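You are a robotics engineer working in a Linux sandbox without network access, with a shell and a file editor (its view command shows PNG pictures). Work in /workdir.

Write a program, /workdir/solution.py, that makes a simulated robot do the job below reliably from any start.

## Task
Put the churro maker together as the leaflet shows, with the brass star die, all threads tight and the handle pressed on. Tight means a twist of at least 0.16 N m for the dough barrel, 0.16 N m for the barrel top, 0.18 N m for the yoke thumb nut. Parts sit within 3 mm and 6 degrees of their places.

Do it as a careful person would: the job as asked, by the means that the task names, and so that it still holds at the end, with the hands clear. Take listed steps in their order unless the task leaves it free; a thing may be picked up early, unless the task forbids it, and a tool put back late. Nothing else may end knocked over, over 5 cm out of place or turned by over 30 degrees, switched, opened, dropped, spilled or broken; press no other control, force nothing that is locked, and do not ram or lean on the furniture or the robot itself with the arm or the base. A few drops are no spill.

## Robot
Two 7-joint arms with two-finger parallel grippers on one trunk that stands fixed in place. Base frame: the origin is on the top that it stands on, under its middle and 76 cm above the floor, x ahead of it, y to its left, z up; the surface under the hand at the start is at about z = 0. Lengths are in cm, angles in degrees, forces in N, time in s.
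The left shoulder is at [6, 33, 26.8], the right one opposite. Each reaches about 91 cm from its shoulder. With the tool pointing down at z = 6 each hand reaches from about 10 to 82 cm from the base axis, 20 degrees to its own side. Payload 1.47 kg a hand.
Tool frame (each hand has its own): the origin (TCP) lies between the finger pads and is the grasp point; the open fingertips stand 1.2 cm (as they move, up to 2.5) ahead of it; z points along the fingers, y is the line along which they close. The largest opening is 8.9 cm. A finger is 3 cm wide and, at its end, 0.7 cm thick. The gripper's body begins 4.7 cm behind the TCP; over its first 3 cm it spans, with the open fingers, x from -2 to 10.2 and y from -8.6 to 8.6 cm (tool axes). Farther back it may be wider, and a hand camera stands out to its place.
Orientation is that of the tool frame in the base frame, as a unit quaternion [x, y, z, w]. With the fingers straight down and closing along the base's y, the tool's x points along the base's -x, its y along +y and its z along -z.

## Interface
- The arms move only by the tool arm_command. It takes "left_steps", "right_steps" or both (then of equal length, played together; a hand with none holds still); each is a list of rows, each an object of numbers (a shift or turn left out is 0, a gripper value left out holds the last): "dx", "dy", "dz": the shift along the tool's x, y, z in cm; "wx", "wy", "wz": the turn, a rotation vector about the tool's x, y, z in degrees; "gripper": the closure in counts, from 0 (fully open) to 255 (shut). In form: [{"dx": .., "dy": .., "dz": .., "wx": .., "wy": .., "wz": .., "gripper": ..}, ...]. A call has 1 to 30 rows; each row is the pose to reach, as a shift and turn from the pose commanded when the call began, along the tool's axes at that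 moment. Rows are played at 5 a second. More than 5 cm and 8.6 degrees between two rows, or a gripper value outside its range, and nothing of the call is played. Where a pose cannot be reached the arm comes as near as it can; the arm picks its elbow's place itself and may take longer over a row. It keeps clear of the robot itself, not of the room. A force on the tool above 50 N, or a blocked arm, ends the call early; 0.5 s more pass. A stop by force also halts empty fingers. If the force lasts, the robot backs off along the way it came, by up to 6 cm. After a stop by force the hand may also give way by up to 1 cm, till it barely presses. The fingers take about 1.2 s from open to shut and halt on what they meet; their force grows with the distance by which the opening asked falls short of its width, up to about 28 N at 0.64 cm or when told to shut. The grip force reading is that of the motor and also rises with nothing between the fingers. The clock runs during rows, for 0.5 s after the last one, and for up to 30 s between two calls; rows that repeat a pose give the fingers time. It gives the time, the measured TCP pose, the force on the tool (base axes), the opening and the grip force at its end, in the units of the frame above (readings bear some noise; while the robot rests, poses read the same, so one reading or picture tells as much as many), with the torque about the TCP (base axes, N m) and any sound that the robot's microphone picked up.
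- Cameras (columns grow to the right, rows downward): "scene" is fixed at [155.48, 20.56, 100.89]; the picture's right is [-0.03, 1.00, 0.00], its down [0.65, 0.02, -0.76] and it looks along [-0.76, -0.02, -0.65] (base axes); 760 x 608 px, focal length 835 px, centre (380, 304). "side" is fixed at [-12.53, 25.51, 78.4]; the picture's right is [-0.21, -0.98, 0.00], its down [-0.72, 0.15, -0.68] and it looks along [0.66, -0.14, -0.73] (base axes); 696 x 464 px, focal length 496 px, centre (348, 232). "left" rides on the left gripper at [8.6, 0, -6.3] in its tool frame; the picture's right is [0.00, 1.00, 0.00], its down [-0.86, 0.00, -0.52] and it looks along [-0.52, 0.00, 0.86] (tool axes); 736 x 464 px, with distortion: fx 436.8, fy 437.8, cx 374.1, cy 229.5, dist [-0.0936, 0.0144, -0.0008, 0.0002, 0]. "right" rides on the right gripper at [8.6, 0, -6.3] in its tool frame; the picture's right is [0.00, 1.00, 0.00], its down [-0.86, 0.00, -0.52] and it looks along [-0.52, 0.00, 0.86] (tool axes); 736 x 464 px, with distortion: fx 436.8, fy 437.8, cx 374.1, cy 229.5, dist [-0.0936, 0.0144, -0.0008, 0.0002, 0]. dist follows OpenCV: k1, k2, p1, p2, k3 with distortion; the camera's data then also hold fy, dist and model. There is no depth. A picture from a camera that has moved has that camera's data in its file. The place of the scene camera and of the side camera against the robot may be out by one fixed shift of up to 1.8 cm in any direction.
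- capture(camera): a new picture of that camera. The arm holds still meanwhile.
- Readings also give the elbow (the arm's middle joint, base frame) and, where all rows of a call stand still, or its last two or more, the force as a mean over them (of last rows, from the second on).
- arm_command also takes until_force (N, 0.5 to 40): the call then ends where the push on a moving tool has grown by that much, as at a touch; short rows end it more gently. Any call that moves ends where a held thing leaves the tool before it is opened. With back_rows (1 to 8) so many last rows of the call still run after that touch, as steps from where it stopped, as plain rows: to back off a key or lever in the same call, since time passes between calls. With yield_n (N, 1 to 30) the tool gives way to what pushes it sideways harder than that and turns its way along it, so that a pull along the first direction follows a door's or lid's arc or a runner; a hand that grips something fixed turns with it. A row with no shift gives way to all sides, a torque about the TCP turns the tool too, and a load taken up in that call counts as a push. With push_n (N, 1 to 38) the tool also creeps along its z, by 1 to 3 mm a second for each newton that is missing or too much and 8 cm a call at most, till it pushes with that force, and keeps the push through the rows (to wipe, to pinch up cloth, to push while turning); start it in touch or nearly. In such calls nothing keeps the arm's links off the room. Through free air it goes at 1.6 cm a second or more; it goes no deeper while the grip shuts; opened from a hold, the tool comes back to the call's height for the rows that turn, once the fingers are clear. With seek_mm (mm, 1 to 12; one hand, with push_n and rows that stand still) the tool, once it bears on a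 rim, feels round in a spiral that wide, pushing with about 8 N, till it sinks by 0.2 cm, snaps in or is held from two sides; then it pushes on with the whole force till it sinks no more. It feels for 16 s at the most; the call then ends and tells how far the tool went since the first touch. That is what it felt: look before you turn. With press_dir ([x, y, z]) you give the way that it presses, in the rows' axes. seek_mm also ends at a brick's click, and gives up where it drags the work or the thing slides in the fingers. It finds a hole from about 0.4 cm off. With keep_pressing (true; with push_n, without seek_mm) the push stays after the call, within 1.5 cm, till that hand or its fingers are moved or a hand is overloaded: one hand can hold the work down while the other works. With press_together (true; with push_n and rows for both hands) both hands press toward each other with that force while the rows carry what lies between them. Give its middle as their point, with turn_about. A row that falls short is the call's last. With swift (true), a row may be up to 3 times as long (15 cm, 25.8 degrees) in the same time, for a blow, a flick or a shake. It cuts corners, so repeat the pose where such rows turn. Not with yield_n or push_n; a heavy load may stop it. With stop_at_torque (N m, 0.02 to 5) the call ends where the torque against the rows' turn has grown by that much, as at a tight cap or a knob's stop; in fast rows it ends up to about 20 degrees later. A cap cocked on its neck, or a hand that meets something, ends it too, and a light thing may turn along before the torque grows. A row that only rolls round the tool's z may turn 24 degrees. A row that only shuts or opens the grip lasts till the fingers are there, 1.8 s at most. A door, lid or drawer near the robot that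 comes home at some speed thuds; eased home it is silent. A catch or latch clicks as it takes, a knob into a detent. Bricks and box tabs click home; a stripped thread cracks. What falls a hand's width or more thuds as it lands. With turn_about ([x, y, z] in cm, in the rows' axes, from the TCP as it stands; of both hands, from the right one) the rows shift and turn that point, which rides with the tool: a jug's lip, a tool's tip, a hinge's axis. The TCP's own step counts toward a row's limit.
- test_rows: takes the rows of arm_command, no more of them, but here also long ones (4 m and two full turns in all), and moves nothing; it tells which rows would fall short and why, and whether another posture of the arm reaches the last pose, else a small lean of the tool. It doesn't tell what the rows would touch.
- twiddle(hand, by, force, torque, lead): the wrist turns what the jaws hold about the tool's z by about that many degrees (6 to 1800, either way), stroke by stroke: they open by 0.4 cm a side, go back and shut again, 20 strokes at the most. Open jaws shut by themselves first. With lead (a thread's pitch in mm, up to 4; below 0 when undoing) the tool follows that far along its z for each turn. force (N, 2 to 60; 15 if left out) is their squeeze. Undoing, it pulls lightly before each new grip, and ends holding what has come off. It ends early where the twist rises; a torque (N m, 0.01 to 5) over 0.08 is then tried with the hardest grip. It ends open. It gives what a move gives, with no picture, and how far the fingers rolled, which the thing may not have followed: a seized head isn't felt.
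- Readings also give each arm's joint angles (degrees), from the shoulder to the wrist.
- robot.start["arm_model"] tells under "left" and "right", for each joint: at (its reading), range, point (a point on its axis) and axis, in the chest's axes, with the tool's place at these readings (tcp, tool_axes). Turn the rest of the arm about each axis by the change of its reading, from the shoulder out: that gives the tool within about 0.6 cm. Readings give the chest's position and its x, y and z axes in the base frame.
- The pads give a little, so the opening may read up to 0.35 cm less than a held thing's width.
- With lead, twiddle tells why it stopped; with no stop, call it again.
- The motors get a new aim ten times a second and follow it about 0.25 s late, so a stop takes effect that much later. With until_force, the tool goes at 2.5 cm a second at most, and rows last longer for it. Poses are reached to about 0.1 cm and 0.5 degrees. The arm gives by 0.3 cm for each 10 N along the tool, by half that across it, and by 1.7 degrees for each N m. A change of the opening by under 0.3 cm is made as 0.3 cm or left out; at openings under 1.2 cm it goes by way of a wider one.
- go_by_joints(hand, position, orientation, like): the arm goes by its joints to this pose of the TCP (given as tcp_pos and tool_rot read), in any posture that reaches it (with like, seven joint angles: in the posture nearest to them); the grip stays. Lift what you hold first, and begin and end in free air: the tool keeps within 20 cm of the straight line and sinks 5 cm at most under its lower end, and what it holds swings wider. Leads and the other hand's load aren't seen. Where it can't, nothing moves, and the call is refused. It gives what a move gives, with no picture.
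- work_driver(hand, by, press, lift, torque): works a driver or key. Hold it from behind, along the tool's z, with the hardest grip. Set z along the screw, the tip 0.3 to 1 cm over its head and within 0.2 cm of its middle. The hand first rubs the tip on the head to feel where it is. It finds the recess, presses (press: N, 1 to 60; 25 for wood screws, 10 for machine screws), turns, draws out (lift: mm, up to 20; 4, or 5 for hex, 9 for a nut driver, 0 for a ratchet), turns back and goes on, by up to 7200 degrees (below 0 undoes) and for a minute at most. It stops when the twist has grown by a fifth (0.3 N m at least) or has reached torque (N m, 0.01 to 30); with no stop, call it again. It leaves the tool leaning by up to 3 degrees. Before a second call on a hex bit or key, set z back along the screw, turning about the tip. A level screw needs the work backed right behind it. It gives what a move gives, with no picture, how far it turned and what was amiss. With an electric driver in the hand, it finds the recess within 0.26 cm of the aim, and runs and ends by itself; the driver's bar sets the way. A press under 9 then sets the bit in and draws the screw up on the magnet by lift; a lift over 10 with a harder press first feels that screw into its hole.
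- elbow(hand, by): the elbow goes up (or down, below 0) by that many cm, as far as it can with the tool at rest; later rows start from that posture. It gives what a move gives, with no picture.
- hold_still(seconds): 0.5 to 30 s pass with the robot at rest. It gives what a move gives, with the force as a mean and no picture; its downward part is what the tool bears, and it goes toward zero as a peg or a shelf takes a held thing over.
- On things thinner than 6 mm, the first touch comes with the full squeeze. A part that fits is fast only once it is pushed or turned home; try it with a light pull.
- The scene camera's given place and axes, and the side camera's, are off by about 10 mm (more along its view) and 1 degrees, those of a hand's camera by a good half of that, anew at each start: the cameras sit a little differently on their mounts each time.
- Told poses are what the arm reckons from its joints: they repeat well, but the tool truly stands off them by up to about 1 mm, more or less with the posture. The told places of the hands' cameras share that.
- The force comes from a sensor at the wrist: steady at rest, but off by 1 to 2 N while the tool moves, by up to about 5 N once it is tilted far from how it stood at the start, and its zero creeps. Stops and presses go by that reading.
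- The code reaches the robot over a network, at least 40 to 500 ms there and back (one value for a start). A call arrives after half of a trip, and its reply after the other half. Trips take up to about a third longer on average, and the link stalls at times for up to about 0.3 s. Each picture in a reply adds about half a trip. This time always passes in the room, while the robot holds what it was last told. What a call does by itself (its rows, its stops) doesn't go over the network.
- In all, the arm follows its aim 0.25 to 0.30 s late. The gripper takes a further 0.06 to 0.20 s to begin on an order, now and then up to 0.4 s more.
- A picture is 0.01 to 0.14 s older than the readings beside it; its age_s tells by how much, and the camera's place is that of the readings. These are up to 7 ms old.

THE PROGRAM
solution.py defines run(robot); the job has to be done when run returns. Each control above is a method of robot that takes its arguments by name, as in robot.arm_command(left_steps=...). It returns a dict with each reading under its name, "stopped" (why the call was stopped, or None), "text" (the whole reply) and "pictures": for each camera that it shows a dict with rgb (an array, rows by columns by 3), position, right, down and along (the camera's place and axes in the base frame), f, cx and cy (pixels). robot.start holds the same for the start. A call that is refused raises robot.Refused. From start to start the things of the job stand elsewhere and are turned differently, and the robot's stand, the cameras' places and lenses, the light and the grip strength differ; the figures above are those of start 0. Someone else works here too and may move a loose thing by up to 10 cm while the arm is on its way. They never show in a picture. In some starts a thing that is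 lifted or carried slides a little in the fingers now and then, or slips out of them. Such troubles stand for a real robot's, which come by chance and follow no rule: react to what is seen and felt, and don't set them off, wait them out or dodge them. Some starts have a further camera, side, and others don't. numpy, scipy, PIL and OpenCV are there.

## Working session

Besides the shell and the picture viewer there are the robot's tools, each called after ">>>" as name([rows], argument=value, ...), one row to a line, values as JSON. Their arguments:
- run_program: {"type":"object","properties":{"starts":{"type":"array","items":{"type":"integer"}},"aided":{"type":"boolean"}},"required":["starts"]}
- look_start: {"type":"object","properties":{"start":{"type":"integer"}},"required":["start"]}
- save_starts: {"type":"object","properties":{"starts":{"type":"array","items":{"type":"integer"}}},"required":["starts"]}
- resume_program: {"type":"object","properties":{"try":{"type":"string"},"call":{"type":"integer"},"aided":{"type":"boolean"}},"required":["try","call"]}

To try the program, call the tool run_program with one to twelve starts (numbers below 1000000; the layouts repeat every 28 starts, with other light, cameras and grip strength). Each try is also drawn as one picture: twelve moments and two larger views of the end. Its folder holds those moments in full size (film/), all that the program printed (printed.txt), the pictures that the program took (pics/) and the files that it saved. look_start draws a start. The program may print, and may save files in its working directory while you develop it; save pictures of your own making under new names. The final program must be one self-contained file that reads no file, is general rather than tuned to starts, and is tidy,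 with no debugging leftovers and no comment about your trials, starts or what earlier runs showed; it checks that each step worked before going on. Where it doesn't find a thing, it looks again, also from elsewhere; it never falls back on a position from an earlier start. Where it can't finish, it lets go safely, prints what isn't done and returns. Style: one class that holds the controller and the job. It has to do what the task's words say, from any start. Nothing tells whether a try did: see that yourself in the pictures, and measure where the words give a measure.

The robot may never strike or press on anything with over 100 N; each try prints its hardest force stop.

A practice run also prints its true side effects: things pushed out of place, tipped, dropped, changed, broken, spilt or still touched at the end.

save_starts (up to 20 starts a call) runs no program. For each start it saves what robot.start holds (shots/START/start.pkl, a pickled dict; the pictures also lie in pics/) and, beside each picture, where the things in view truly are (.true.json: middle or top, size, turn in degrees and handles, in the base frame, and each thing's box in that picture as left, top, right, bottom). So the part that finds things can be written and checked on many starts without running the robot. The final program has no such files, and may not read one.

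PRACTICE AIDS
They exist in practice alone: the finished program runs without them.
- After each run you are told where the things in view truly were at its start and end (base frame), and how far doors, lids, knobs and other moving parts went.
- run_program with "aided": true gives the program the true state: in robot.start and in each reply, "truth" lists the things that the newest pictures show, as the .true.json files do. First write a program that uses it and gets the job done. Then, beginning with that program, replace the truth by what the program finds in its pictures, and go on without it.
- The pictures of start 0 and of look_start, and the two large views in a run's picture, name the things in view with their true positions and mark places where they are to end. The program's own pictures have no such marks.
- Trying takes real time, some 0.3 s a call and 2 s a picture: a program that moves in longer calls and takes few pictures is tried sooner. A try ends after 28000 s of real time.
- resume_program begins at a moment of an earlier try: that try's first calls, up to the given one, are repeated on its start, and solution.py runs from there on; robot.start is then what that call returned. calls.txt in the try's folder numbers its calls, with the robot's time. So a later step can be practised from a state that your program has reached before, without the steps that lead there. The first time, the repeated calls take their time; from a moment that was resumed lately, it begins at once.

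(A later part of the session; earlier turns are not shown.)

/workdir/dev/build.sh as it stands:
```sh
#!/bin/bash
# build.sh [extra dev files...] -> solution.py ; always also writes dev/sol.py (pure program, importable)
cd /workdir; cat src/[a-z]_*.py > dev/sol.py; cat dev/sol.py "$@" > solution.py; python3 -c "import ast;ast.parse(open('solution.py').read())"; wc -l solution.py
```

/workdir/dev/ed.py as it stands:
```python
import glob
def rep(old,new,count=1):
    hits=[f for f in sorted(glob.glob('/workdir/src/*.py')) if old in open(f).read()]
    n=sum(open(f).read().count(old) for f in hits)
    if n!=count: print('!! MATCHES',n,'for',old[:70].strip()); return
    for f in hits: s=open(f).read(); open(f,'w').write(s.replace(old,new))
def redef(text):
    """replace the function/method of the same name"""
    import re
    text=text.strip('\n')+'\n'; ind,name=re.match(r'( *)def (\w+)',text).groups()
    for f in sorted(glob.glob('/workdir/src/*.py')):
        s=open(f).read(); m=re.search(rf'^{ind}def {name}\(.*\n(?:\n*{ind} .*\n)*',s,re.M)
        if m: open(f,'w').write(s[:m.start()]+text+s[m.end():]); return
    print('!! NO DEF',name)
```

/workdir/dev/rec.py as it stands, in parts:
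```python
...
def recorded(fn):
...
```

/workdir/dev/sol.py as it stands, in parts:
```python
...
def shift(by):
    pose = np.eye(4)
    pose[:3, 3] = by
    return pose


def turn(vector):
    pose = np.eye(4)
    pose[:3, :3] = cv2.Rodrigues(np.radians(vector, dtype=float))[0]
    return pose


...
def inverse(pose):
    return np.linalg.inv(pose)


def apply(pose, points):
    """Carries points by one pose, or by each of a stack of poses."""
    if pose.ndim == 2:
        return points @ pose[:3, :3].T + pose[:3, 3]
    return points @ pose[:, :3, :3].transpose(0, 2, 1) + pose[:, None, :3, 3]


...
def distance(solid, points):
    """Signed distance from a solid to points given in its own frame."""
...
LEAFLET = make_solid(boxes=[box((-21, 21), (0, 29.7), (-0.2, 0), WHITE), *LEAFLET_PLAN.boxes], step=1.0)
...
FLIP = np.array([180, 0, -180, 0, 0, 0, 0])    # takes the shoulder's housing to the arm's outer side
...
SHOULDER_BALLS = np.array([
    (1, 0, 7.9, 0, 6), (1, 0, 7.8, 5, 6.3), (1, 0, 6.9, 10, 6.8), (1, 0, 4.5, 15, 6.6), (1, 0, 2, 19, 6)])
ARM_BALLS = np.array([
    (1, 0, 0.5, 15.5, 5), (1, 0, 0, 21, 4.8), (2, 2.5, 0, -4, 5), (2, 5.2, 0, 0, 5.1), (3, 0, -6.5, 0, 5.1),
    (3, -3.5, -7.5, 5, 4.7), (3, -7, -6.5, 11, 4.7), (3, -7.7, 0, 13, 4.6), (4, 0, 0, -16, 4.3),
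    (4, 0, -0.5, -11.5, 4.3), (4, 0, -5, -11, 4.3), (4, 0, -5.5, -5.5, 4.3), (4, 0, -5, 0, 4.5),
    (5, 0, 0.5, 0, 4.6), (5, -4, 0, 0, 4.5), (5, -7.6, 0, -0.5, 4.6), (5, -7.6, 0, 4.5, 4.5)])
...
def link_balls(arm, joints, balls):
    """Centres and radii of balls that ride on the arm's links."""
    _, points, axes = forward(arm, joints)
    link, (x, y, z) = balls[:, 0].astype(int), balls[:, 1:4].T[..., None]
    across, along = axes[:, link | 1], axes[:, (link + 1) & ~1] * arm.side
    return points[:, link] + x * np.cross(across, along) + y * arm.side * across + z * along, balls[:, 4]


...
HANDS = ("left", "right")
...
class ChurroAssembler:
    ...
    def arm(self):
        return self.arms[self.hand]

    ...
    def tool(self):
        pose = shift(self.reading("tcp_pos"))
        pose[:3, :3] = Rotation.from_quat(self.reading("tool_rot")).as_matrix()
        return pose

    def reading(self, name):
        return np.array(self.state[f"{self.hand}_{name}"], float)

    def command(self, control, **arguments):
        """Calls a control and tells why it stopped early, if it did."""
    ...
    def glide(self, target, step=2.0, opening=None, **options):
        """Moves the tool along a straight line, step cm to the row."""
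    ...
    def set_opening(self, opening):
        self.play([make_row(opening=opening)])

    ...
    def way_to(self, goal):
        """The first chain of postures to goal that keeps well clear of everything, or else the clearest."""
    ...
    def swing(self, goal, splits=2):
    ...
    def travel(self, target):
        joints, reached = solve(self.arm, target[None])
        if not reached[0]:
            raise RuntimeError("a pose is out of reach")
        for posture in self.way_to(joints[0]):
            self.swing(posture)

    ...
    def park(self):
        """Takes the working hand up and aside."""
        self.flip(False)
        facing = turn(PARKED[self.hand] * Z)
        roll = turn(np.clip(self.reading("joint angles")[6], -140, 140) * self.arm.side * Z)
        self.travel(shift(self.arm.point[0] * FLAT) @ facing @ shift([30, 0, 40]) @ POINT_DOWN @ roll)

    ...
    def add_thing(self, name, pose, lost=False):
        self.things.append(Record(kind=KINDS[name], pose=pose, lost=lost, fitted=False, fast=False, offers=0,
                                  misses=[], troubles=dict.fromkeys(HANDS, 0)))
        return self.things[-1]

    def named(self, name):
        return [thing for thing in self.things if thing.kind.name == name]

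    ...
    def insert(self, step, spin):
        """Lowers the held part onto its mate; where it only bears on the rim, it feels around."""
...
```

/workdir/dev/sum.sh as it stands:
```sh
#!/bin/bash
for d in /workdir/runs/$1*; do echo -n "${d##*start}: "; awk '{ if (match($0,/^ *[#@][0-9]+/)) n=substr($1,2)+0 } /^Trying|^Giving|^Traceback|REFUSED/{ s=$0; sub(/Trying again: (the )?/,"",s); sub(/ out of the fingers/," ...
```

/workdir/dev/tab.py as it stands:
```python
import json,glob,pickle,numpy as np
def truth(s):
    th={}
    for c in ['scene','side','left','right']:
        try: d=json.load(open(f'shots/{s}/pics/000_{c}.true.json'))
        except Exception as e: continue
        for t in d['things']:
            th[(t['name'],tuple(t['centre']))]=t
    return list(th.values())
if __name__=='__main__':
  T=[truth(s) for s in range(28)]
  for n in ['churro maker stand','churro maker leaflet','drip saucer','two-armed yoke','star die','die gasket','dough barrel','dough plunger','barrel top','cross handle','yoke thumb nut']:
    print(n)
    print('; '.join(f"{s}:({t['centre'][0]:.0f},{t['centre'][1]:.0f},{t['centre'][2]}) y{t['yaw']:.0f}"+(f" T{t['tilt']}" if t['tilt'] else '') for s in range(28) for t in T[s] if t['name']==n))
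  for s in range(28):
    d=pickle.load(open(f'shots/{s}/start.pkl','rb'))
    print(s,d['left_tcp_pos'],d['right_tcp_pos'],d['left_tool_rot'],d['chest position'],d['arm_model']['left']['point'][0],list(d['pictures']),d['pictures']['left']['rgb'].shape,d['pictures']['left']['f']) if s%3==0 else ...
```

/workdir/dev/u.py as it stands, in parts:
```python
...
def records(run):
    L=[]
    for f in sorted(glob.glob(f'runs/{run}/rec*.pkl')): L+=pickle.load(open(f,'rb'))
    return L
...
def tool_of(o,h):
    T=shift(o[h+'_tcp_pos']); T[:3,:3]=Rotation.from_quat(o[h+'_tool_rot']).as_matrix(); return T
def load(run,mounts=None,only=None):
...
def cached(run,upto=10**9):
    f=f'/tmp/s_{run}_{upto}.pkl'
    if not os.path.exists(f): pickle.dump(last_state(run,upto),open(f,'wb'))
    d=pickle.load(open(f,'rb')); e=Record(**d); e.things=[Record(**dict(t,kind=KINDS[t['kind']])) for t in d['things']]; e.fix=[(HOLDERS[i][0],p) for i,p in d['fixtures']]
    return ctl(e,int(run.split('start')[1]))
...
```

>>> run_program(starts=[268,296,324,250,278,274,277,236,252,230], aided=true)

```text
start 268: the program ran to its end; ended at 1765 s after 837 calls; force stops 0; side effects: none; picture: runs/026_start268/film.png
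truly, at the start (base frame, cm): churro maker stand middle [54.9, 0.3, 4.4], turned 58.0 degrees; drip saucer middle [36.9, -12.1, 1.7], turned 48.0 degrees; two-armed yoke middle [24.3, -25.7, 0.9], turned -43.0 degrees; star die middle [35.5, -23.5, 2.5], turned 38.0 degrees; die gasket middle [30.1, -19.5, 1.9], turned 48.0 degrees; dough plunger middle [86.5, 32.7, 1.1], turned -10.0 degrees; yoke thumb nut middle [81.6, 12.1, 1.1], turned -129.0 degrees; yoke thumb nut middle [71.4, 41.7, 1.1], turned -1.0 degrees; dough barrel middle [57.1, 28.9, 3.6], turned 31.0 degrees; barrel top middle [74.0, 12.6, 2.0], turned 40.0 degrees; cross handle middle [67.9, 18.6, 2.0], turned -109.0 degrees; plain die middle [44.3, -18.8, 2.6], turned 48.0 degrees; churro maker leaflet middle [31.5, 33.4, 13.3], turned 45.0 degrees; churro die board middle [32.8, -15.1, 1.2], turned 48.0 degrees
truly, at the end (base frame, cm): churro maker stand middle [54.6, 0.4, 4.4], turned 58.0 degrees; drip saucer middle [54.6, 0.4, 2.6], turned 46.0 degrees; two-armed yoke middle [54.6, 0.4, 7.5], turned 59.0 degrees; die gasket middle [54.6, 0.3, 9.3], turned 101.0 degrees; dough plunger middle [86.5, 32.7, 1.1], turned -10.0 degrees; yoke thumb nut middle [51.3, -4.9, 8.7], turned 49.0 degrees; yoke thumb nut middle [57.8, 5.7, 8.7], turned -68.0 degrees; dough barrel middle [54.6, 0.4, 13.2], turned 124.0 degrees; barrel top middle [74.0, 12.6, 2.0], turned 40.0 degrees; cross handle middle [67.9, 18.6, 2.0], turned -109.0 degrees; churro maker leaflet middle [33.3, 33.4, 13.3], turned 43.0 degrees
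Giving up: the plunger didn't get into its place. Not fitted: plunger, barrel top, handle.
END sim 1765 real 2453 cpu 428 calls 837

start 296: the program ran to its end; ended at 1667 s after 767 calls; force stops 0; side effects: none; picture: runs/026_start296/film.png
truly, at the start (base frame, cm): churro maker stand middle [54.9, 0.3, 4.4], turned 58.0 degrees; drip saucer middle [36.9, -12.1, 1.7], turned 48.0 degrees; two-armed yoke middle [24.3, -25.7, 0.9], turned -43.0 degrees; star die middle [35.5, -23.5, 2.5], turned 38.0 degrees; die gasket middle [30.1, -19.5, 1.9], turned 48.0 degrees; dough plunger middle [86.5, 32.7, 1.1], turned -10.0 degrees; yoke thumb nut middle [81.6, 12.1, 1.1], turned -129.0 degrees; yoke thumb nut middle [71.4, 41.7, 1.1], turned -1.0 degrees; dough barrel middle [57.1, 28.9, 3.6], turned 31.0 degrees; barrel top middle [74.0, 12.6, 2.0], turned 40.0 degrees; cross handle middle [67.9, 18.6, 2.0], turned -109.0 degrees; plain die middle [44.3, -18.8, 2.6], turned 48.0 degrees; churro maker leaflet middle [31.5, 33.4, 13.3], turned 45.0 degrees; churro die board middle [32.8, -15.1, 1.2], turned 48.0 degrees
truly, at the end (base frame, cm): churro maker stand middle [54.8, 0.4, 4.4], turned 57.0 degrees; drip saucer middle [54.8, 0.4, 2.6], turned 42.0 degrees; two-armed yoke middle [54.8, 0.4, 7.5], turned 57.0 degrees; star die middle [54.9, 0.4, 7.7], turned -52.0 degrees; die gasket middle [54.9, 0.5, 9.3], turned 98.0 degrees; dough plunger middle [86.5, 32.7, 1.1], turned -10.0 degrees; yoke thumb nut middle [51.4, -4.8, 8.7], turned -78.0 degrees; yoke thumb nut middle [58.1, 5.6, 8.7], turned 56.0 degrees; dough barrel middle [54.8, 0.4, 13.2], turned 94.0 degrees; barrel top middle [74.0, 12.6, 2.0], turned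 40.0 degrees; cross handle middle [67.9, 18.6, 2.0], turned -109.0 degrees; churro maker leaflet middle [33.2, 33.5, 13.3], turned 44.0 degrees
Giving up: the plunger didn't get into its place. Not fitted: plunger, barrel top, handle.
END sim 1667 real 2331 cpu 398 calls 767

start 324: the program ran to its end; ended at 1833 s after 762 calls; force stops 0; side effects: none; picture: runs/026_start324/film.png
truly, at the start (base frame, cm): churro maker stand middle [54.9, 0.3, 4.4], turned 58.0 degrees; drip saucer middle [36.9, -12.1, 1.7], turned 48.0 degrees; two-armed yoke middle [24.3, -25.7, 0.9], turned -43.0 degrees; star die middle [35.5, -23.5, 2.5], turned 38.0 degrees; die gasket middle [30.1, -19.5, 1.9], turned 48.0 degrees; dough plunger middle [86.5, 32.7, 1.1], turned -10.0 degrees; yoke thumb nut middle [81.6, 12.1, 1.1], turned -129.0 degrees; yoke thumb nut middle [71.4, 41.7, 1.1], turned -1.0 degrees; dough barrel middle [57.1, 28.9, 3.6], turned 31.0 degrees; barrel top middle [74.0, 12.6, 2.0], turned 40.0 degrees; cross handle middle [67.9, 18.6, 2.0], turned -109.0 degrees; churro maker leaflet middle [31.5, 33.4, 13.3], turned 45.0 degrees; plain die middle [44.3, -18.8, 2.6], turned 48.0 degrees; churro barrel board middle [67.8, 23.3, 0.7], turned 48.0 degrees; churro die board middle [32.8, -15.1, 1.2], turned 48.0 degrees
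truly, at the end (base frame, cm): churro maker stand middle [54.9, 0.3, 4.4], turned 58.0 degrees; drip saucer middle [54.9, 0.2, 2.6], turned 90.0 degrees; two-armed yoke middle [54.9, 0.2, 7.5], turned 58.0 degrees; star die middle [54.9, 0.3, 7.7], turned -1.0 degrees; die gasket middle [54.9, 0.3, 9.3], turned 96.0 degrees; dough plunger middle [86.5, 32.7, 1.1], turned -10.0 degrees; yoke thumb nut middle [51.5, -4.9, 8.7], turned 109.0 degrees; yoke thumb nut middle [58.2, 5.5, 8.7], turned 7.0 degrees; dough barrel middle [54.9, 0.2, 13.2], turned -40.0 degrees; barrel top middle [74.0, 12.6, 2.0], turned 40.0 degrees; cross handle middle [67.9, 18.6, 2.0], turned -109.0 degrees; churro maker leaflet middle [33.1, 33.3, 13.3], turned 43.0 degrees
Giving up: the plunger didn't get into its place. Not fitted: plunger, barrel top, handle.
END sim 1833 real 2454 cpu 400 calls 762

start 250: the program ran to its end; ended at 1183 s after 650 calls; force stops 0; side effects: none; picture: runs/026_start250/film.png
truly, at the start (base frame, cm): churro maker stand middle [49.9, 7.4, 4.4], turned 59.0 degrees; drip saucer middle [41.1, -13.4, 1.7], turned 57.0 degrees; two-armed yoke middle [23.8, -16.8, 1.8], turned -97.0 degrees; star die middle [48.3, -27.2, 2.5], turned 0.0 degrees; die gasket middle [35.6, -21.8, 1.9], turned 57.0 degrees; dough plunger middle [69.6, 43.6, 7.3], turned 119.0 degrees; yoke thumb nut middle [73.8, 11.4, 2.0], turned 44.0 degrees; yoke thumb nut middle [79.1, 17.9, 2.0], turned -164.0 degrees; dough barrel middle [52.4, 30.2, 3.5], turned 125.0 degrees; barrel top middle [69.2, 23.8, 2.0], turned 145.0 degrees; cross handle middle [65.6, 36.2, 2.0], turned -54.0 degrees; plain die middle [49.5, -18.9, 2.6], turned 57.0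 degrees; churro die board middle [37.5, -17.1, 1.2], turned 57.0 degrees; churro maker leaflet middle [26.5, 32.4, 13.3], turned 58.0 degrees; churro barrel board middle [65.8, 26.6, 0.7], turned 57.0 degrees
truly, at the end (base frame, cm): churro maker stand middle [49.9, 7.4, 4.4], turned 58.0 degrees; drip saucer middle [49.9, 7.4, 2.6], turned 79.0 degrees; two-armed yoke middle [49.9, 7.4, 7.5], turned -122.0 degrees; star die middle [49.9, 7.4, 7.7], turned 25.0 degrees; die gasket middle [49.9, 7.4, 9.2], turned 88.0 degrees; dough plunger middle [49.9, 7.4, 16.8], turned 45.0 degrees; yoke thumb nut middle [46.6, 2.2, 8.7], turned 29.0 degrees; yoke thumb nut middle [53.1, 12.7, 8.7], turned -174.0 degrees; dough barrel middle [49.9, 7.4, 13.2], turned 54.0 degrees; barrel top middle [49.9, 7.4, 18.8], turned -84.0 degrees; cross handle middle [49.9, 7.4, 24.0], turned -122.0 degrees; churro maker leaflet middle [26.5, 32.4, 13.3], turned 58.0 degrees; capper bell middle [-14.0, -46.9, 26.5], slid to -0.0 (shut 0.0, open 2.0); capper lever middle [-15.6, -49.4, 50.7], turned to -80.0 degrees (shut -80.0, open 20.0)
truly, parts that move: capper lever turns from -80 (shut) to 20 (open) degrees: -80 at the start, -80 to -80 on the way, -80 at the end; capper bell slides from 0 (shut) to 20 (open) mm: -0 at the start, -0 to -0 on the way, -0 at the end
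END sim 1183 real 1770 cpu 138 calls 650

start 278: the program ran to its end; ended at 1392 s after 969 calls; force stops 0; side effects: none; picture: runs/026_start278/film.png
truly, at the start (base frame, cm): churro maker stand middle [49.9, 7.4, 4.4], turned 59.0 degrees; drip saucer middle [41.1, -13.4, 1.7], turned 57.0 degrees; two-armed yoke middle [23.8, -16.8, 1.8], turned -97.0 degrees; star die middle [48.3, -27.2, 2.5], turned 0.0 degrees; die gasket middle [35.6, -21.8, 1.9], turned 57.0 degrees; dough plunger middle [69.6, 43.6, 7.3], turned 119.0 degrees; yoke thumb nut middle [73.8, 11.4, 2.0], turned 44.0 degrees; yoke thumb nut middle [79.1, 17.9, 2.0], turned -164.0 degrees; dough barrel middle [52.4, 30.3, 3.5], turned 125.0 degrees; barrel top middle [69.2, 23.8, 2.0], turned 145.0 degrees; cross handle middle [65.6, 36.2, 2.0], turned -54.0 degrees; churro maker leaflet middle [26.5, 32.4, 13.3], turned 58.0 degrees; churro die board middle [37.5, -17.1, 1.2], turned 57.0 degrees; plain die middle [49.5, -18.9, 2.6], turned 57.0 degrees; churro barrel board middle [65.8, 26.6, 0.7], turned 57.0 degrees
truly, at the end (base frame, cm): churro maker stand middle [49.9, 7.4, 4.4], turned 58.0 degrees; drip saucer middle [49.9, 7.5, 2.6], turned 25.0 degrees; two-armed yoke middle [49.9, 7.4, 7.5], turned -121.0 degrees; star die middle [49.9, 7.4, 7.7], turned 24.0 degrees; die gasket middle [50.0, 7.4, 9.2], turned 72.0 degrees; dough plunger middle [49.9, 7.4, 16.8], turned 45.0 degrees; yoke thumb nut middle [46.6, 2.2, 8.7], turned 31.0 degrees; yoke thumb nut middle [53.2, 12.7, 8.7], turned 176.0 degrees; dough barrel middle [49.9, 7.4, 13.2], turned -125.0 degrees; barrel top middle [49.9, 7.4, 18.9], turned 92.0 degrees; cross handle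 middle [49.9, 7.4, 24.0], turned 59.0 degrees; churro maker leaflet middle [26.5, 32.4, 13.3], turned 58.0 degrees
Trying again: the gasket slipped out of the fingers.
END sim 1392 real 1998 cpu 132 calls 969

start 274: the program ran to its end; ended at 1773 s after 867 calls; force stops 0; side effects: none; picture: runs/026_start274/film.png
truly, at the start (base frame, cm): churro maker stand middle [49.3, -9.6, 4.4], turned 95.0 degrees; drip saucer middle [44.8, -28.4, 1.7], turned 79.0 degrees; two-armed yoke middle [35.5, -31.7, 1.8], turned 79.0 degrees; star die middle [25.2, -27.4, 1.6], turned 62.0 degrees; die gasket middle [42.9, -38.2, 1.9], turned 79.0 degrees; dough plunger middle [54.8, 21.1, 8.2], turned -162.0 degrees; yoke thumb nut middle [39.8, 32.6, 1.1], turned 148.0 degrees; yoke thumb nut middle [59.5, 12.0, 2.0], turned 173.0 degrees; dough barrel middle [43.2, 16.4, 3.6], turned 4.0 degrees; barrel top middle [61.3, 27.6, 1.7], turned 72.0 degrees; cross handle middle [69.9, 13.5, 1.7], turned -91.0 degrees; plain die middle [54.6, -30.3, 2.6], turned 79.0 degrees; churro die board middle [42.9, -33.1, 1.2], turned 79.0 degrees; churro maker leaflet middle [18.2, 7.0, 13.3], turned 78.0 degrees
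truly, at the end (base frame, cm): churro maker stand middle [49.3, -9.6, 4.4], turned 95.0 degrees; drip saucer middle [49.3, -9.6, 2.6], turned 99.0 degrees; two-armed yoke middle [49.3, -9.6, 7.5], turned 95.0 degrees; star die middle [49.3, -9.7, 7.7], turned 61.0 degrees; die gasket middle [49.3, -9.7, 9.2], turned 107.0 degrees; dough plunger middle [49.4, -9.7, 16.8], turned 113.0 degrees; yoke thumb nut middle [48.8, -3.4, 8.7], turned -89.0 degrees; yoke thumb nut middle [49.8, -15.7, 8.7], turned -83.0 degrees; dough barrel middle [49.3, -9.6, 13.2], turned 124.0 degrees; barrel top middle [49.3, -9.6, 18.9], turned -143.0 degrees; cross handle middle [49.4, -9.7, 24.0], turned -85.0 degrees; capper bell middle [6.2, -79.9, 26.5], slid to -0.0 (shut 0.0, open 2.0); crown capper middle [5.9, -81.4, 18.5], turned 169.0 degrees; churro maker leaflet middle [18.2, 7.0, 13.3], turned 78.0 degrees; unsealed sauce bottle middle [-10.4, -60.4, 10.7], turned 169.0 degrees
truly, parts that move: capper bell slides from 0 (shut) to 20 (open) mm: -0 at the start, -0 to -0 on the way, -0 at the end; capper lever turns from -80 (shut) to 20 (open) degrees: -80 at the start, -80 to -80 on the way, -80 at the end
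Trying again: the plunger slipped out of the fingers.
END sim 1773 real 2501 cpu 281 calls 867

start 277: the program ran to its end; ended at 1490 s after 740 calls; force stops 0; side effects: none; picture: runs/026_start277/film.png
truly, at the start (base frame, cm): churro maker stand middle [52.0, 0.2, 4.4], turned 77.0 degrees; drip saucer middle [50.9, -19.0, 1.7], turned 77.0 degrees; two-armed yoke middle [33.4, -23.5, 1.8], turned 127.0 degrees; star die middle [61.0, -28.5, 2.5], turned 175.0 degrees; die gasket middle [48.6, -28.7, 1.9], turned 77.0 degrees; dough plunger middle [74.1, 37.9, 7.3], turned -22.0 degrees; yoke thumb nut middle [73.3, 18.2, 2.0], turned -155.0 degrees; yoke thumb nut middle [50.8, 38.6, 2.0], turned -131.0 degrees; dough barrel middle [57.5, 29.6, 3.6], turned -3.0 degrees; barrel top middle [60.5, 41.1, 1.1], turned 160.0 degrees; cross handle middle [70.0, 29.1, 2.0], turned -21.0 degrees; churro maker leaflet middle [22.1, 17.1, 13.3], turned 81.0 degrees; churro die board middle [48.8, -23.6, 1.2], turned 77.0 degrees; plain die middle [60.6, -21.2, 2.6], turned 77.0 degrees; churro barrel board middle [60.4, 27.1, 0.7], turned 77.0 degrees
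truly, at the end (base frame, cm): churro maker stand middle [51.9, 0.2, 4.4], turned 77.0 degrees; drip saucer middle [51.9, 0.2, 2.6], turned -8.0 degrees; two-armed yoke middle [52.0, 0.3, 7.5], turned -103.0 degrees; star die middle [52.0, 0.2, 7.7], turned 143.0 degrees; die gasket middle [52.0, 0.2, 9.2], turned 99.0 degrees; dough plunger middle [52.0, 0.3, 16.8], turned -64.0 degrees; yoke thumb nut middle [50.5, -5.8, 8.7], turned 170.0 degrees; yoke thumb nut middle [53.3, 6.3, 8.7], turned -46.0 degrees; dough barrel middle [52.0, 0.3, 13.2], turned 94.0 degrees; barrel top middle [52.0, 0.3, 18.9], turned 36.0 degrees; cross handle middle [52.0, 0.3, 24.0], turned -103.0 degrees; capper bell middle [10.6, -69.2, 26.5], slid to -0.0 (shut 0.0, open 2.0); crown capper middle [10.3, -70.7, 18.5], turned 167.0 degrees; churro maker leaflet middle [22.1, 17.1, 13.3], turned 81.0 degrees; unsealed sauce bottle middle [-5.3, -49.2, 10.7], turned 167.0 degrees
truly, parts that move: capper bell slides from 0 (shut) to 20 (open) mm: -0 at the start, -0 to -0 on the way, -0 at the end
Trying again: the barrel slipped out of the fingers.
END sim 1490 real 2151 cpu 224 calls 740

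start 236: the program ran to its end; ended at 1112 s after 631 calls; force stops 0; side effects: none; picture: runs/026_start236/film.png
truly, at the start (base frame, cm): churro maker stand middle [46.1, -11.8, 4.4], turned 66.0 degrees; drip saucer middle [44.5, -30.8, 1.7], turned 77.0 degrees; two-armed yoke middle [35.1, -33.8, 1.8], turned 77.0 degrees; star die middle [37.1, -48.4, 1.6], turned -24.0 degrees; die gasket middle [42.3, -40.5, 1.9], turned 77.0 degrees; dough plunger middle [59.5, 27.8, 7.3], turned -128.0 degrees; yoke thumb nut middle [39.1, 20.5, 2.0], turned 129.0 degrees; yoke thumb nut middle [66.5, 9.9, 2.0], turned 162.0 degrees; dough barrel middle [43.2, 13.1, 6.4], turned 77.0 degrees; barrel top middle [57.2, 17.2, 2.0], turned 167.0 degrees; cross handle middle [51.1, 31.8, 1.6], turned -111.0 degrees; churro barrel board middle [54.0, 15.3, 0.7], turned 77.0 degrees; churro maker leaflet middle [20.1, 5.5, 13.3], turned 78.0 degrees; churro die board middle [42.5, -35.4, 1.2], turned 77.0 degrees; plain die middle [54.3, -33.0, 2.6], turned 77.0 degrees
truly, at the end (base frame, cm): churro maker stand middle [46.0, -11.8, 4.4], turned 66.0 degrees; drip saucer middle [46.1, -11.8, 2.6], turned -107.0 degrees; two-armed yoke middle [46.0, -11.8, 7.5], turned 66.0 degrees; star die middle [46.0, -11.8, 7.7], turned 163.0 degrees; die gasket middle [46.1, -11.8, 9.2], turned 129.0 degrees; dough plunger middle [45.9, -11.9, 16.8], turned -77.0 degrees; yoke thumb nut middle [48.5, -6.1, 8.7], turned 96.0 degrees; yoke thumb nut middle [43.5, -17.5, 8.7], turned 42.0 degrees; dough barrel middle [46.0, -11.8, 13.2], turned -41.0 degrees; barrel top middle [46.0, -11.8, 18.9], turned 168.0 degrees; cross handle middle [46.0, -11.9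, 24.0], turned -114.0 degrees; crown capper middle [4.0, -82.6, 18.5], turned 167.0 degrees; churro maker leaflet middle [20.1, 5.5, 13.3], turned 78.0 degrees
Trying again: the drip saucer isn't where it was.
END sim 1112 real 1595 cpu 96 calls 631

start 252: the program ran to its end; ended at 1254 s after 607 calls; force stops 0; side effects: none; picture: runs/026_start252/film.png
truly, at the start (base frame, cm): churro maker stand middle [51.5, 8.3, 4.4], turned 35.0 degrees; drip saucer middle [31.7, 0.0, 1.7], turned 39.0 degrees; two-armed yoke middle [15.2, 5.6, 1.8], turned 51.0 degrees; star die middle [22.4, -13.8, 1.6], turned -142.0 degrees; die gasket middle [24.0, -6.3, 1.9], turned 39.0 degrees; dough plunger middle [66.7, 39.5, 8.2], turned 39.0 degrees; yoke thumb nut middle [73.2, 10.0, 2.0], turned 56.0 degrees; yoke thumb nut middle [81.7, 29.0, 2.0], turned -153.0 degrees; dough barrel middle [65.5, 28.2, 3.6], turned 91.0 degrees; barrel top middle [75.1, 46.6, 1.1], turned -29.0 degrees; cross handle middle [73.2, 33.1, 2.0], turned -42.0 degrees; churro maker leaflet middle [35.4, 43.4, 13.3], turned 42.0 degrees; plain die middle [38.1, -7.7, 2.6], turned 39.0 degrees; churro die board middle [27.2, -2.4, 1.2], turned 39.0 degrees
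truly, at the end (base frame, cm): churro maker stand middle [51.4, 8.3, 4.4], turned 35.0 degrees; drip saucer middle [51.4, 8.4, 2.6], turned 59.0 degrees; two-armed yoke middle [51.4, 8.3, 7.5], turned 35.0 degrees; star die middle [51.4, 8.3, 7.7], turned -151.0 degrees; die gasket middle [51.4, 8.2, 9.2], turned 77.0 degrees; dough plunger middle [51.4, 8.4, 16.8], turned -1.0 degrees; yoke thumb nut middle [46.3, 4.8, 8.7], turned 20.0 degrees; yoke thumb nut middle [56.5, 11.9, 8.7], turned 171.0 degrees; dough barrel middle [51.4, 8.3, 13.2], turned 53.0 degrees; barrel top middle [51.4, 8.3, 18.8], turned -60.0 degrees; cross handle middle [51.4, 8.4, 24.0], turned -146.0 degrees; churro maker leaflet middle [35.4, 43.4, 13.3], turned 42.0 degrees
END sim 1254 real 1779 cpu 119 calls 607

start 230: the program ran to its end; ended at 1144 s after 614 calls; force stops 0; side effects: none; picture: runs/026_start230/film.png
truly, at the start (base frame, cm): churro maker stand middle [45.3, 36.0, 4.4], turned 48.0 degrees; drip saucer middle [33.7, 21.7, 1.7], turned 60.0 degrees; two-armed yoke middle [18.3, 21.0, 1.8], turned 107.0 degrees; star die middle [44.3, 6.2, 1.6], turned -14.0 degrees; die gasket middle [28.7, 13.0, 1.9], turned 60.0 degrees; dough plunger middle [54.9, 78.9, 7.3], turned -2.0 degrees; yoke thumb nut middle [57.4, 53.2, 2.0], turned 150.0 degrees; yoke thumb nut middle [66.1, 60.4, 2.0], turned -136.0 degrees; dough barrel middle [57.6, 61.9, 3.6], turned -175.0 degrees; barrel top middle [65.6, 52.9, 2.0], turned 167.0 degrees; cross handle middle [65.2, 72.8, 1.7], turned 31.0 degrees; plain die middle [42.4, 16.6, 2.6], turned 60.0 degrees; churro maker leaflet middle [19.2, 65.4, 13.3], turned 67.0 degrees; churro die board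 middle [30.3, 17.9, 1.2], turned 60.0 degrees; churro barrel board middle [56.7, 62.7, 0.7], turned 60.0 degrees
truly, at the end (base frame, cm): churro maker stand middle [45.3, 36.0, 4.4], turned 48.0 degrees; drip saucer middle [45.3, 36.0, 2.6], turned -147.0 degrees; two-armed yoke middle [45.3, 36.1, 7.5], turned -132.0 degrees; star die middle [45.3, 36.1, 7.7], turned 11.0 degrees; die gasket middle [45.3, 36.0, 9.2], turned 103.0 degrees; dough plunger middle [45.3, 36.2, 16.8], turned 60.0 degrees; yoke thumb nut middle [41.2, 31.4, 8.7], turned -157.0 degrees; yoke thumb nut middle [49.4, 40.6, 8.7], turned 113.0 degrees; dough barrel middle [45.3, 36.1, 13.2], turned -24.0 degrees; barrel top middle [45.3, 36.1, 18.9], turned -135.0 degrees; cross handle middle [45.3, 36.2, 24.0], turned 48.0 degrees; plain die middle [42.4, 16.6, 2.6], turned 60.0 degrees; churro die board middle [30.3, 17.9, 1.2], turned 60.0 degrees
END sim 1144 real 1617 cpu 110 calls 614
```

```bash
cd /workdir; dev/sum.sh 026 | cut -c1-520; cat > /tmp/a.py <<'E'
import sys; sys.path.insert(0,'/workdir/dev')
from u import *
for run in('026_start268','026_start296'):
  n=0; last=None; ln=0
  for f in sorted(glob.glob(f'runs/{run}/rec*.pkl')):
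   for name,k,o in pickle.load(open(f,'rb')):
    if name in('state','start'): continue
    n+=1
    if isinstance(o,str): continue
    for t in o.get('truth') or []:
        if t['name'].endswith('leaflet') and name=='capture':
            if (t['centre'],t['yaw'])!=last: print(run,ln,n,t['centre'],t['yaw'])
            last=(t['centre'],t['yaw']); ln=n
E
python3 /tmp/a.py
```

```text
230: 394 down (604 snap) 606 press 
236: 53 drip saucer isn't where it was. (620 snap) 623 press 
250: 220   #220 REFUSED go_by_joints it found no way there; nothing m 413 down 618   #618 REFUSED go_by_joints it found no way there; nothing m (640 snap) 642 press 
252: 390 down (597 snap) 599 press 
268: 105 fingers didn't get the yoke. 120 yoke slipped. 141 down 256 down 366   #366 REFUSED go_by_joints it found no way there; nothing m 367   #367 REFUSED go_by_joints it found no way there; nothing m 566   #566 REFUSED go_by_joints it found no way there; nothing m 574 down 662 fingers met something on the way to the plunger. + + + + + + + + + + + + + 833 Giving up: the plunger didn't get into its place.  
274: (98 thud) 98 yoke slipped. 157 thumb nut slipped. 391 down (503 thud) 503 barrel slipped. 525 down 617 plunger has turned in the fingers. 624 down 639 plunger slipped. 669 down 797 down 822 down (857 snap) 859 press 
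277: 402 down 423 down 437 barrel slipped. 445 LOST 487 down (730 snap) 732 press 
278: 330   #330 REFUSED go_by_joints it found no way there; nothing m 503 gasket slipped. 644 down (952 snap) 955 press 
296: 112 yoke slipped. 187 down 295   #295 REFUSED go_by_joints it found no way there; nothing m 296   #296 REFUSED go_by_joints it found no way there; nothing m 497   #497 REFUSED go_by_joints it found no way there; nothing m 505 down 592 fingers met something on the way to the plunger. + + + + + + + + + + + + + 763 Giving up: the plunger didn't get into its place.  
324: 114 down 169 down 278   #278 REFUSED go_by_joints it found no way there; nothing m 279   #279 REFUSED go_by_joints it found no way there; nothing m 494   #494 REFUSED go_by_joints it found no way there; nothing m 502 down 587 fingers met something on the way to the plunger. + + + + + + + + + + + + + 758 Giving up: the plunger didn't get into its place.  
026_start268 0 5 [31.5, 33.4, 13.3] 45.0
026_start268 658 667 [31.6, 33.4, 13.3] 45.0
026_start268 671 680 [31.7, 33.4, 13.3] 45.0
026_start268 684 693 [31.9, 33.4, 13.3] 45.0
026_start268 697 706 [32.0, 33.4, 13.3] 45.0
026_start268 723 732 [32.1, 33.3, 13.3] 45.0
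026_start268 736 745 [32.3, 33.3, 13.3] 44.0
026_start268 749 758 [32.4, 33.3, 13.3] 44.0
026_start268 762 771 [32.6, 33.3, 13.3] 44.0
026_start268 775 784 [32.8, 33.3, 13.3] 44.0
026_start268 788 797 [33.0, 33.3, 13.3] 44.0
026_start268 801 810 [33.1, 33.3, 13.3] 43.0
026_start268 814 823 [33.1, 33.4, 13.3] 43.0
026_start296 0 5 [31.5, 33.4, 13.3] 45.0
026_start296 588 597 [31.6, 33.3, 13.3] 45.0
026_start296 601 610 [31.8, 33.4, 13.3] 45.0
026_start296 614 623 [32.0, 33.4, 13.3] 45.0
026_start296 627 636 [32.1, 33.4, 13.3] 45.0
026_start296 653 662 [32.2, 33.4, 13.3] 45.0
026_start296 666 675 [32.3, 33.5, 13.3] 45.0
026_start296 679 688 [32.5, 33.5, 13.3] 44.0
026_start296 692 701 [32.7, 33.4, 13.3] 44.0
026_start296 705 714 [32.8, 33.4, 13.3] 44.0
026_start296 718 727 [32.8, 33.5, 13.3] 44.0
026_start296 731 740 [33.0, 33.5, 13.3] 44.0
026_start296 744 753 [33.1, 33.5, 13.3] 44.0
```

```bash
cd /workdir; f(){ grep -E "^  #($2) " runs/$1/log.txt | grep -v capt | sed -E 's/ t[0-9]+//; s/ F\[[^]]*\] Tz[^ ]*//' | cut -c3-130; }; f 026_start296 "16[6-9]|17[0-9]|18[0-3]|29[3-9]|58[89]|59[0-3]|60[3-5]|61[6-8]"; grep -E "^@(586|599|612) .*plan" runs/026_start296/log.txt | cut -c1-120; cat > /tmp/a.py <<'E'
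import sys; sys.path.insert(0,'/workdir/dev')
from u import *
import re
run='026_start296'; c=cached(run,580); c.hand='left'; L=c.named('leaflet')[0]
for m in re.findall(r'#(\d+) (\S+) l t\d+ p(\S+) q(\[[^]]*\])',open('runs/'+run+'/log.txt').read()):
    if int(m[0]) in(177,178,591,592,605,618,631,644):
        q=np.array([eval(m[3])],float); A=link_balls(c.arm,q,np.vstack([SHOULDER_BALLS,ARM_BALLS[:6]])); print(m[0],distance(LEAFLET,apply(inverse(L.pose),A[0][0]))-A[1])
E
python3 /tmp/a.py
```

```text
#166 go_ l p[53.09,33.01,39.23] q[-3,0,3,90,0,90,115] w8.87/0.1 
#167 arm l p[53.09,33.01,39.23] q[-3,0,3,90,0,90,115] w8.87/0.0 
#168 go_ l p[72.05,14.79,18.27] q[170,-30,-152,100,-28,25,133] w8.87/0.0 
#170 go_ l p[72.04,14.76,18.3] q[170,-30,-152,100,-29,25,19] w8.87/0.0 
#172 go_ l p[72.05,14.81,18.32] q[169,-30,-150,100,-30,26,-95] w8.87/0.0 
#174 go_ l p[78.27,15.45,7.64] q[171,-51,-152,88,39,12,-79] w8.87/0.0 
#176 arm l p[78.69,14.95,7.07] q[169,-53,-150,87,31,11,-73] w3.81/0.1 
#177 arm l p[80.98,12.62,3.73] q[172,-63,-148,77,19,11,-65] w3.81/0.2 
#178 arm l p[80.98,12.62,3.72] q[172,-63,-148,77,19,11,-65] w2.55/25.2 
#179 arm l p[80.88,12.64,6.22] q[170,-60,-147,79,16,12,-61] w2.55/25.2 
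#180 go_ l p[53.14,32.98,39.11] q[157,0,-157,90,0,90,-61] w2.55/24.8 
#181 go_ l p[53.12,33.0,39.18] q[157,0,-157,90,0,90,-61] w2.55/24.5 
#182 go_ l p[32.93,-5.43,6.94] q[35,33,5,104,34,75,-144] w2.55/24.6 
#293 go_ l p[53.08,33.0,39.23] q[157,0,-157,90,0,90,38] w2.48/22.7 
#294 go_ l p[53.08,33.0,39.19] q[157,0,-157,90,0,90,38] w2.48/23.0 
#295 REFUSED go_by_joints it found no way there; nothing moved
#296 REFUSED go_by_joints it found no way there; nothing moved
#297 go_ l p[54.84,25.49,42.31] q[117,9,-112,91,2,82,56] w2.48/23.0 
#298 go_ l p[57.48,17.22,37.21] q[91,13,-76,92,-1,74,78] w2.48/23.2 
#299 go_ l p[58.16,5.57,13.3] q[28,28,0,96,0,56,115] w2.41/27.6 
#589 go_ l p[79.49,28.25,9.09] q[170,-48,-156,84,-79,38,115] w8.87/0.2 
#591 arm l p[80.12,28.81,8.25] q[166,-52,-149,82,-85,42,116] w2.41/0.1 
#592 arm l p[84.29,31.54,6.43] q[161,-65,-138,69,-96,46,111] w2.41/0.1 stopped in row 19 (left hand): t
#593 arm l p[84.39,31.55,6.66] q[161,-65,-138,69,-96,46,111] w4.59/0.1 
#604 arm l p[80.41,28.95,8.21] q[165,-53,-149,80,-80,40,-69] w2.35/0.1 
#605 arm l p[84.28,31.53,6.41] q[161,-65,-139,68,-90,45,-73] w2.35/0.1 stopped in row 19 (left hand): t
#617 arm l p[80.43,28.85,8.2] q[166,-53,-149,80,-80,41,-68] w2.35/0.0 
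#618 arm l p[84.18,31.56,6.38] q[161,-65,-139,68,-91,46,-72] w2.35/0.1 stopped in row 19 (left hand): t
177 [12.79  9.93  6.74  4.21  3.88  3.8   5.25  5.39  6.75  2.37  4.76]
178 [12.79  9.93  6.74  4.21  3.88  3.8   5.25  5.39  6.75  2.37  4.76]
591 [13.26 11.18  8.96  7.49  7.78  7.01  9.15  9.33 10.19  7.21  7.38]
592 [13.6  11.37  8.59  5.91  4.81  4.73  5.4   4.46  4.71  0.27  1.16]
605 [13.6  11.37  8.59  5.91  4.81  4.73  5.4   4.44  4.64  0.31  1.09]
618 [13.6  11.37  8.59  5.91  4.81  4.73  5.4   4.44  4.64  0.31  1.09]
631 [13.66 11.5   8.77  6.12  4.99  4.89  5.53  4.52  4.66  0.29  0.94]
644 [13.53 11.21  8.32  5.53  4.36  4.36  4.95  3.98  4.27 -0.22  0.88]
```

```bash
cd /workdir; python3 - <<'E'
import sys; sys.path.insert(0,'/workdir/dev')
from ed import *
redef('''
    def flip(self, flipped):
        """Turns the shoulder's housing to the outer or inner side, behind the upper arm as that stands upright."""
        if flipped != self.arm.flipped:
            first, last = (np.array([-20, 0, 20, bend, 0, bend, self.reading("joint angles")[6]]) for bend in (85, 90))
            for posture in self.way_to(first + self.arm.flipped * FLIP) + [last + flipped * FLIP]:
                self.swing(posture)
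            self.arm.flipped = flipped
''')
from u import *
n=0; P={}
for name,k,o in records('026_start296'):
    if name in('state','start'): continue
    n+=1
    if n in(174,589): P[n]=tool_of(o,'left').round(5).tolist()
open('dev/x_flip.py','w').write(f'''
def run(robot):
    c=ChurroAssembler(robot); c.unseen_height=0.
    for c.hand in HANDS: c.glide(shift(max(36-c.tool[2,3],0)*Z)@c.tool,3.0)
    for c.hand in HANDS[::-1]: c.park()
    c.add_thing('leaflet',shift([38.57,27.36,.6])@turn(45.5*Z)@turn(60*X)); c.set_opening(8.9)
    for T in np.array({[P[589],P[174]]}):
        c.flip(True); c.travel(T)
        for i in range(4):
            try: c.command('elbow',hand='left',by=3); print('  #0 el',c.state['text'].split(chr(10))[0][:100],c.state['text'].split(chr(10))[-1][:100],c.reading('elbow'))
            except robot.Refused as e: pass
            if c.glide(T@shift((i+1)*1.05*Z),.35,until_force=4): break
        c.glide(T,1.0); c.flip(False)
    c.park()
run=recorded(run)
''')
E
dev/build.sh dev/rec.py dev/x_flip.py
```

```text
1892 solution.py
```

>>> run_program(starts=[296], aided=true)

```text
start 296: the program ran to its end; ended at 67 s after 34 calls; force stops 0; side effects: none; picture: runs/027_start296/film.png
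truly, at the start (base frame, cm): churro maker stand middle [54.9, 0.3, 4.4], turned 58.0 degrees; drip saucer middle [36.9, -12.1, 1.7], turned 48.0 degrees; two-armed yoke middle [24.3, -25.7, 0.9], turned -43.0 degrees; star die middle [35.5, -23.5, 2.5], turned 38.0 degrees; die gasket middle [30.1, -19.5, 1.9], turned 48.0 degrees; dough plunger middle [86.5, 32.7, 1.1], turned -10.0 degrees; yoke thumb nut middle [81.6, 12.1, 1.1], turned -129.0 degrees; yoke thumb nut middle [71.4, 41.7, 1.1], turned -1.0 degrees; dough barrel middle [57.1, 28.9, 3.6], turned 31.0 degrees; barrel top middle [74.0, 12.6, 2.0], turned 40.0 degrees; cross handle middle [67.9, 18.6, 2.0], turned -109.0 degrees; plain die middle [44.3, -18.8, 2.6], turned 48.0 degrees; churro maker leaflet middle [31.5, 33.4, 13.3], turned 45.0 degrees; churro die board middle [32.8, -15.1, 1.2], turned 48.0 degrees
truly, at the end (base frame, cm): churro maker stand middle [54.9, 0.3, 4.4], turned 58.0 degrees; drip saucer middle [36.9, -12.1, 1.7], turned 48.0 degrees; two-armed yoke middle [24.3, -25.7, 0.9], turned -43.0 degrees; star die middle [35.5, -23.5, 2.5], turned 38.0 degrees; die gasket middle [30.1, -19.5, 1.9], turned 48.0 degrees; dough plunger middle [86.5, 32.7, 1.1], turned -10.0 degrees; yoke thumb nut middle [81.6, 12.1, 1.1], turned -129.0 degrees; yoke thumb nut middle [71.4, 41.7, 1.1], turned -1.0 degrees; dough barrel middle [57.1, 28.9, 3.6], turned 31.0 degrees; barrel top middle [74.0, 12.6, 2.0], turned 40.0 degrees; cross handle middle [67.9, 18.6, 2.0], turned -109.0 degrees; churro maker leaflet middle [31.5, 33.4, 13.3], turned 45.0 degrees
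END sim 67 real 62 cpu 1 calls 34
```

```bash
cd /workdir; sed -E 's/ F\[[^]]*\] Tz[^ ]*//' runs/027*/log.txt | cut -c3-200 | tail -n +5
```

```text
#5 arm l t8 p[35.98,32.98,39.95] q[1,-32,0,118,0,94,140] w8.87/0.2 
#6 go_ l t9 p[56.52,33.0,43.83] q[-17,0,17,85,0,85,140] w8.87/0.0 
#7 go_ l t13 p[53.13,32.99,39.17] q[-16,0,16,90,0,90,140] w8.87/0.0 
#8 go_ l t18 p[79.47,28.23,9.04] q[170,-48,-156,84,-79,38,115] w8.87/0.0 
#9 elb l t19 p[79.48,28.24,9.05] q[170,-48,-156,84,-79,38,115] w8.87/0.0 
#0 el clock: 18.8 chest axes: [[1.0, 0.0, 0.0], [0.0, 1.0, 0.0], [0.0, 0.0, 1.0]] [31.01 35.1  42.68]
#10 arm l t20 p[80.16,28.62,8.37] q[167,-52,-151,81,-83,41,115] w8.87/0.1 
#11 elb l t21 p[80.14,28.57,8.32] q[171,-50,-157,82,-79,38,114] w8.87/0.1 
#0 el clock: 21.1 chest axes: [[1.0, 0.0, 0.0], [0.0, 1.0, 0.0], [0.0, 0.0, 1.0]] [31.59 35.08 41.9 ]
#12 arm l t22 p[80.67,29.02,7.53] q[168,-53,-152,80,-83,40,115] w8.87/0.2 
#13 elb l t23 p[80.64,28.95,7.54] q[172,-51,-159,80,-78,36,114] w8.87/0.1 
#0 el clock: 23.3 chest axes: [[1.0, 0.0, 0.0], [0.0, 1.0, 0.0], [0.0, 0.0, 1.0]] [31.9 34.8 41.3]
#14 arm l t25 p[81.38,29.36,6.79] q[168,-55,-152,78,-83,40,114] w8.87/0.0 
#15 elb l t26 p[81.37,29.32,6.79] q[171,-54,-158,78,-79,37,113] w8.87/0.1 
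#0 el clock: 25.7 chest axes: [[1.0, 0.0, 0.0], [0.0, 1.0, 0.0], [0.0, 0.0, 1.0]] [32.5  35.11 40.3 ]
#16 arm l t27 p[81.9,29.66,5.95] q[168,-57,-153,76,-83,39,113] w8.87/0.0 
#17 arm l t29 p[79.45,28.26,9.01] q[162,-52,-142,84,-89,45,116] w8.87/0.1 
#18 go_ l t31 p[56.47,33.07,43.82] q[148,0,-148,85,0,85,116] w8.87/0.0 
#19 go_ l t35 p[53.06,32.99,39.17] q[146,0,-146,90,0,90,116] w8.87/0.1 
#20 go_ l t39 p[56.48,32.98,43.82] q[144,0,-144,85,0,85,117] w8.87/0.1 
#21 go_ l t40 p[53.08,33.01,39.11] q[142,0,-142,90,0,90,116] w8.87/0.0 
#22 go_ l t45 p[78.26,15.47,7.64] q[170,-51,-152,88,38,12,-79] w8.87/0.0 
#23 elb l t46 p[78.25,15.47,7.62] q[170,-51,-152,88,38,12,-79] w8.87/0.0 
#0 el clock: 46.0 chest axes: [[1.0, 0.0, 0.0], [0.0, 1.0, 0.0], [0.0, 0.0, 1.0]] [31.82 34.9  41.62]
#24 arm l t47 p[78.83,14.95,6.89] q[169,-54,-149,86,30,11,-72] w8.87/0.1 
#25 elb l t48 p[78.83,14.91,6.9] q[172,-53,-154,85,39,13,-78] w8.87/0.0 
#0 el clock: 48.5 chest axes: [[1.0, 0.0, 0.0], [0.0, 1.0, 0.0], [0.0, 0.0, 1.0]] [32.3  34.1  40.81]
#26 arm l t50 p[79.32,14.38,6.18] q[172,-55,-152,84,34,11,-76] w8.87/0.0 
#27 elb l t51 p[79.31,14.39,6.17] q[172,-55,-152,84,34,11,-76] w8.87/0.0 
#0 el clock: 50.8 chest axes: [[1.0, 0.0, 0.0], [0.0, 1.0, 0.0], [0.0, 0.0, 1.0]] [32.79 34.4  39.69]
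#28 arm l t52 p[79.8,13.84,5.33] q[170,-58,-149,82,26,10,-70] w8.87/0.1 
#29 elb l t53 p[79.84,13.94,5.38] q[174,-57,-154,81,37,12,-77] w8.87/0.0 
#0 el clock: 53.3 chest axes: [[1.0, 0.0, 0.0], [0.0, 1.0, 0.0], [0.0, 0.0, 1.0]] [33.2  33.5  39.01]
#30 arm l t55 p[80.29,13.31,4.64] q[173,-60,-152,79,29,12,-71] w8.87/0.1 
#31 arm l t56 p[78.29,15.36,7.67] q[166,-53,-146,89,25,10,-69] w8.87/0.1 
#32 go_ l t59 p[56.45,33.06,43.8] q[149,0,-149,85,0,85,-69] w8.87/0.1 
#33 go_ l t63 p[53.1,33.0,39.21] q[146,0,-147,90,0,90,-69] w8.87/0.1 
#34 go_ l t67 p[36.0,33.04,39.95] q[-1,-32,0,118,0,94,-70] w8.87/0.0 
D sim 67 real 62 cpu 1 calls 34
```

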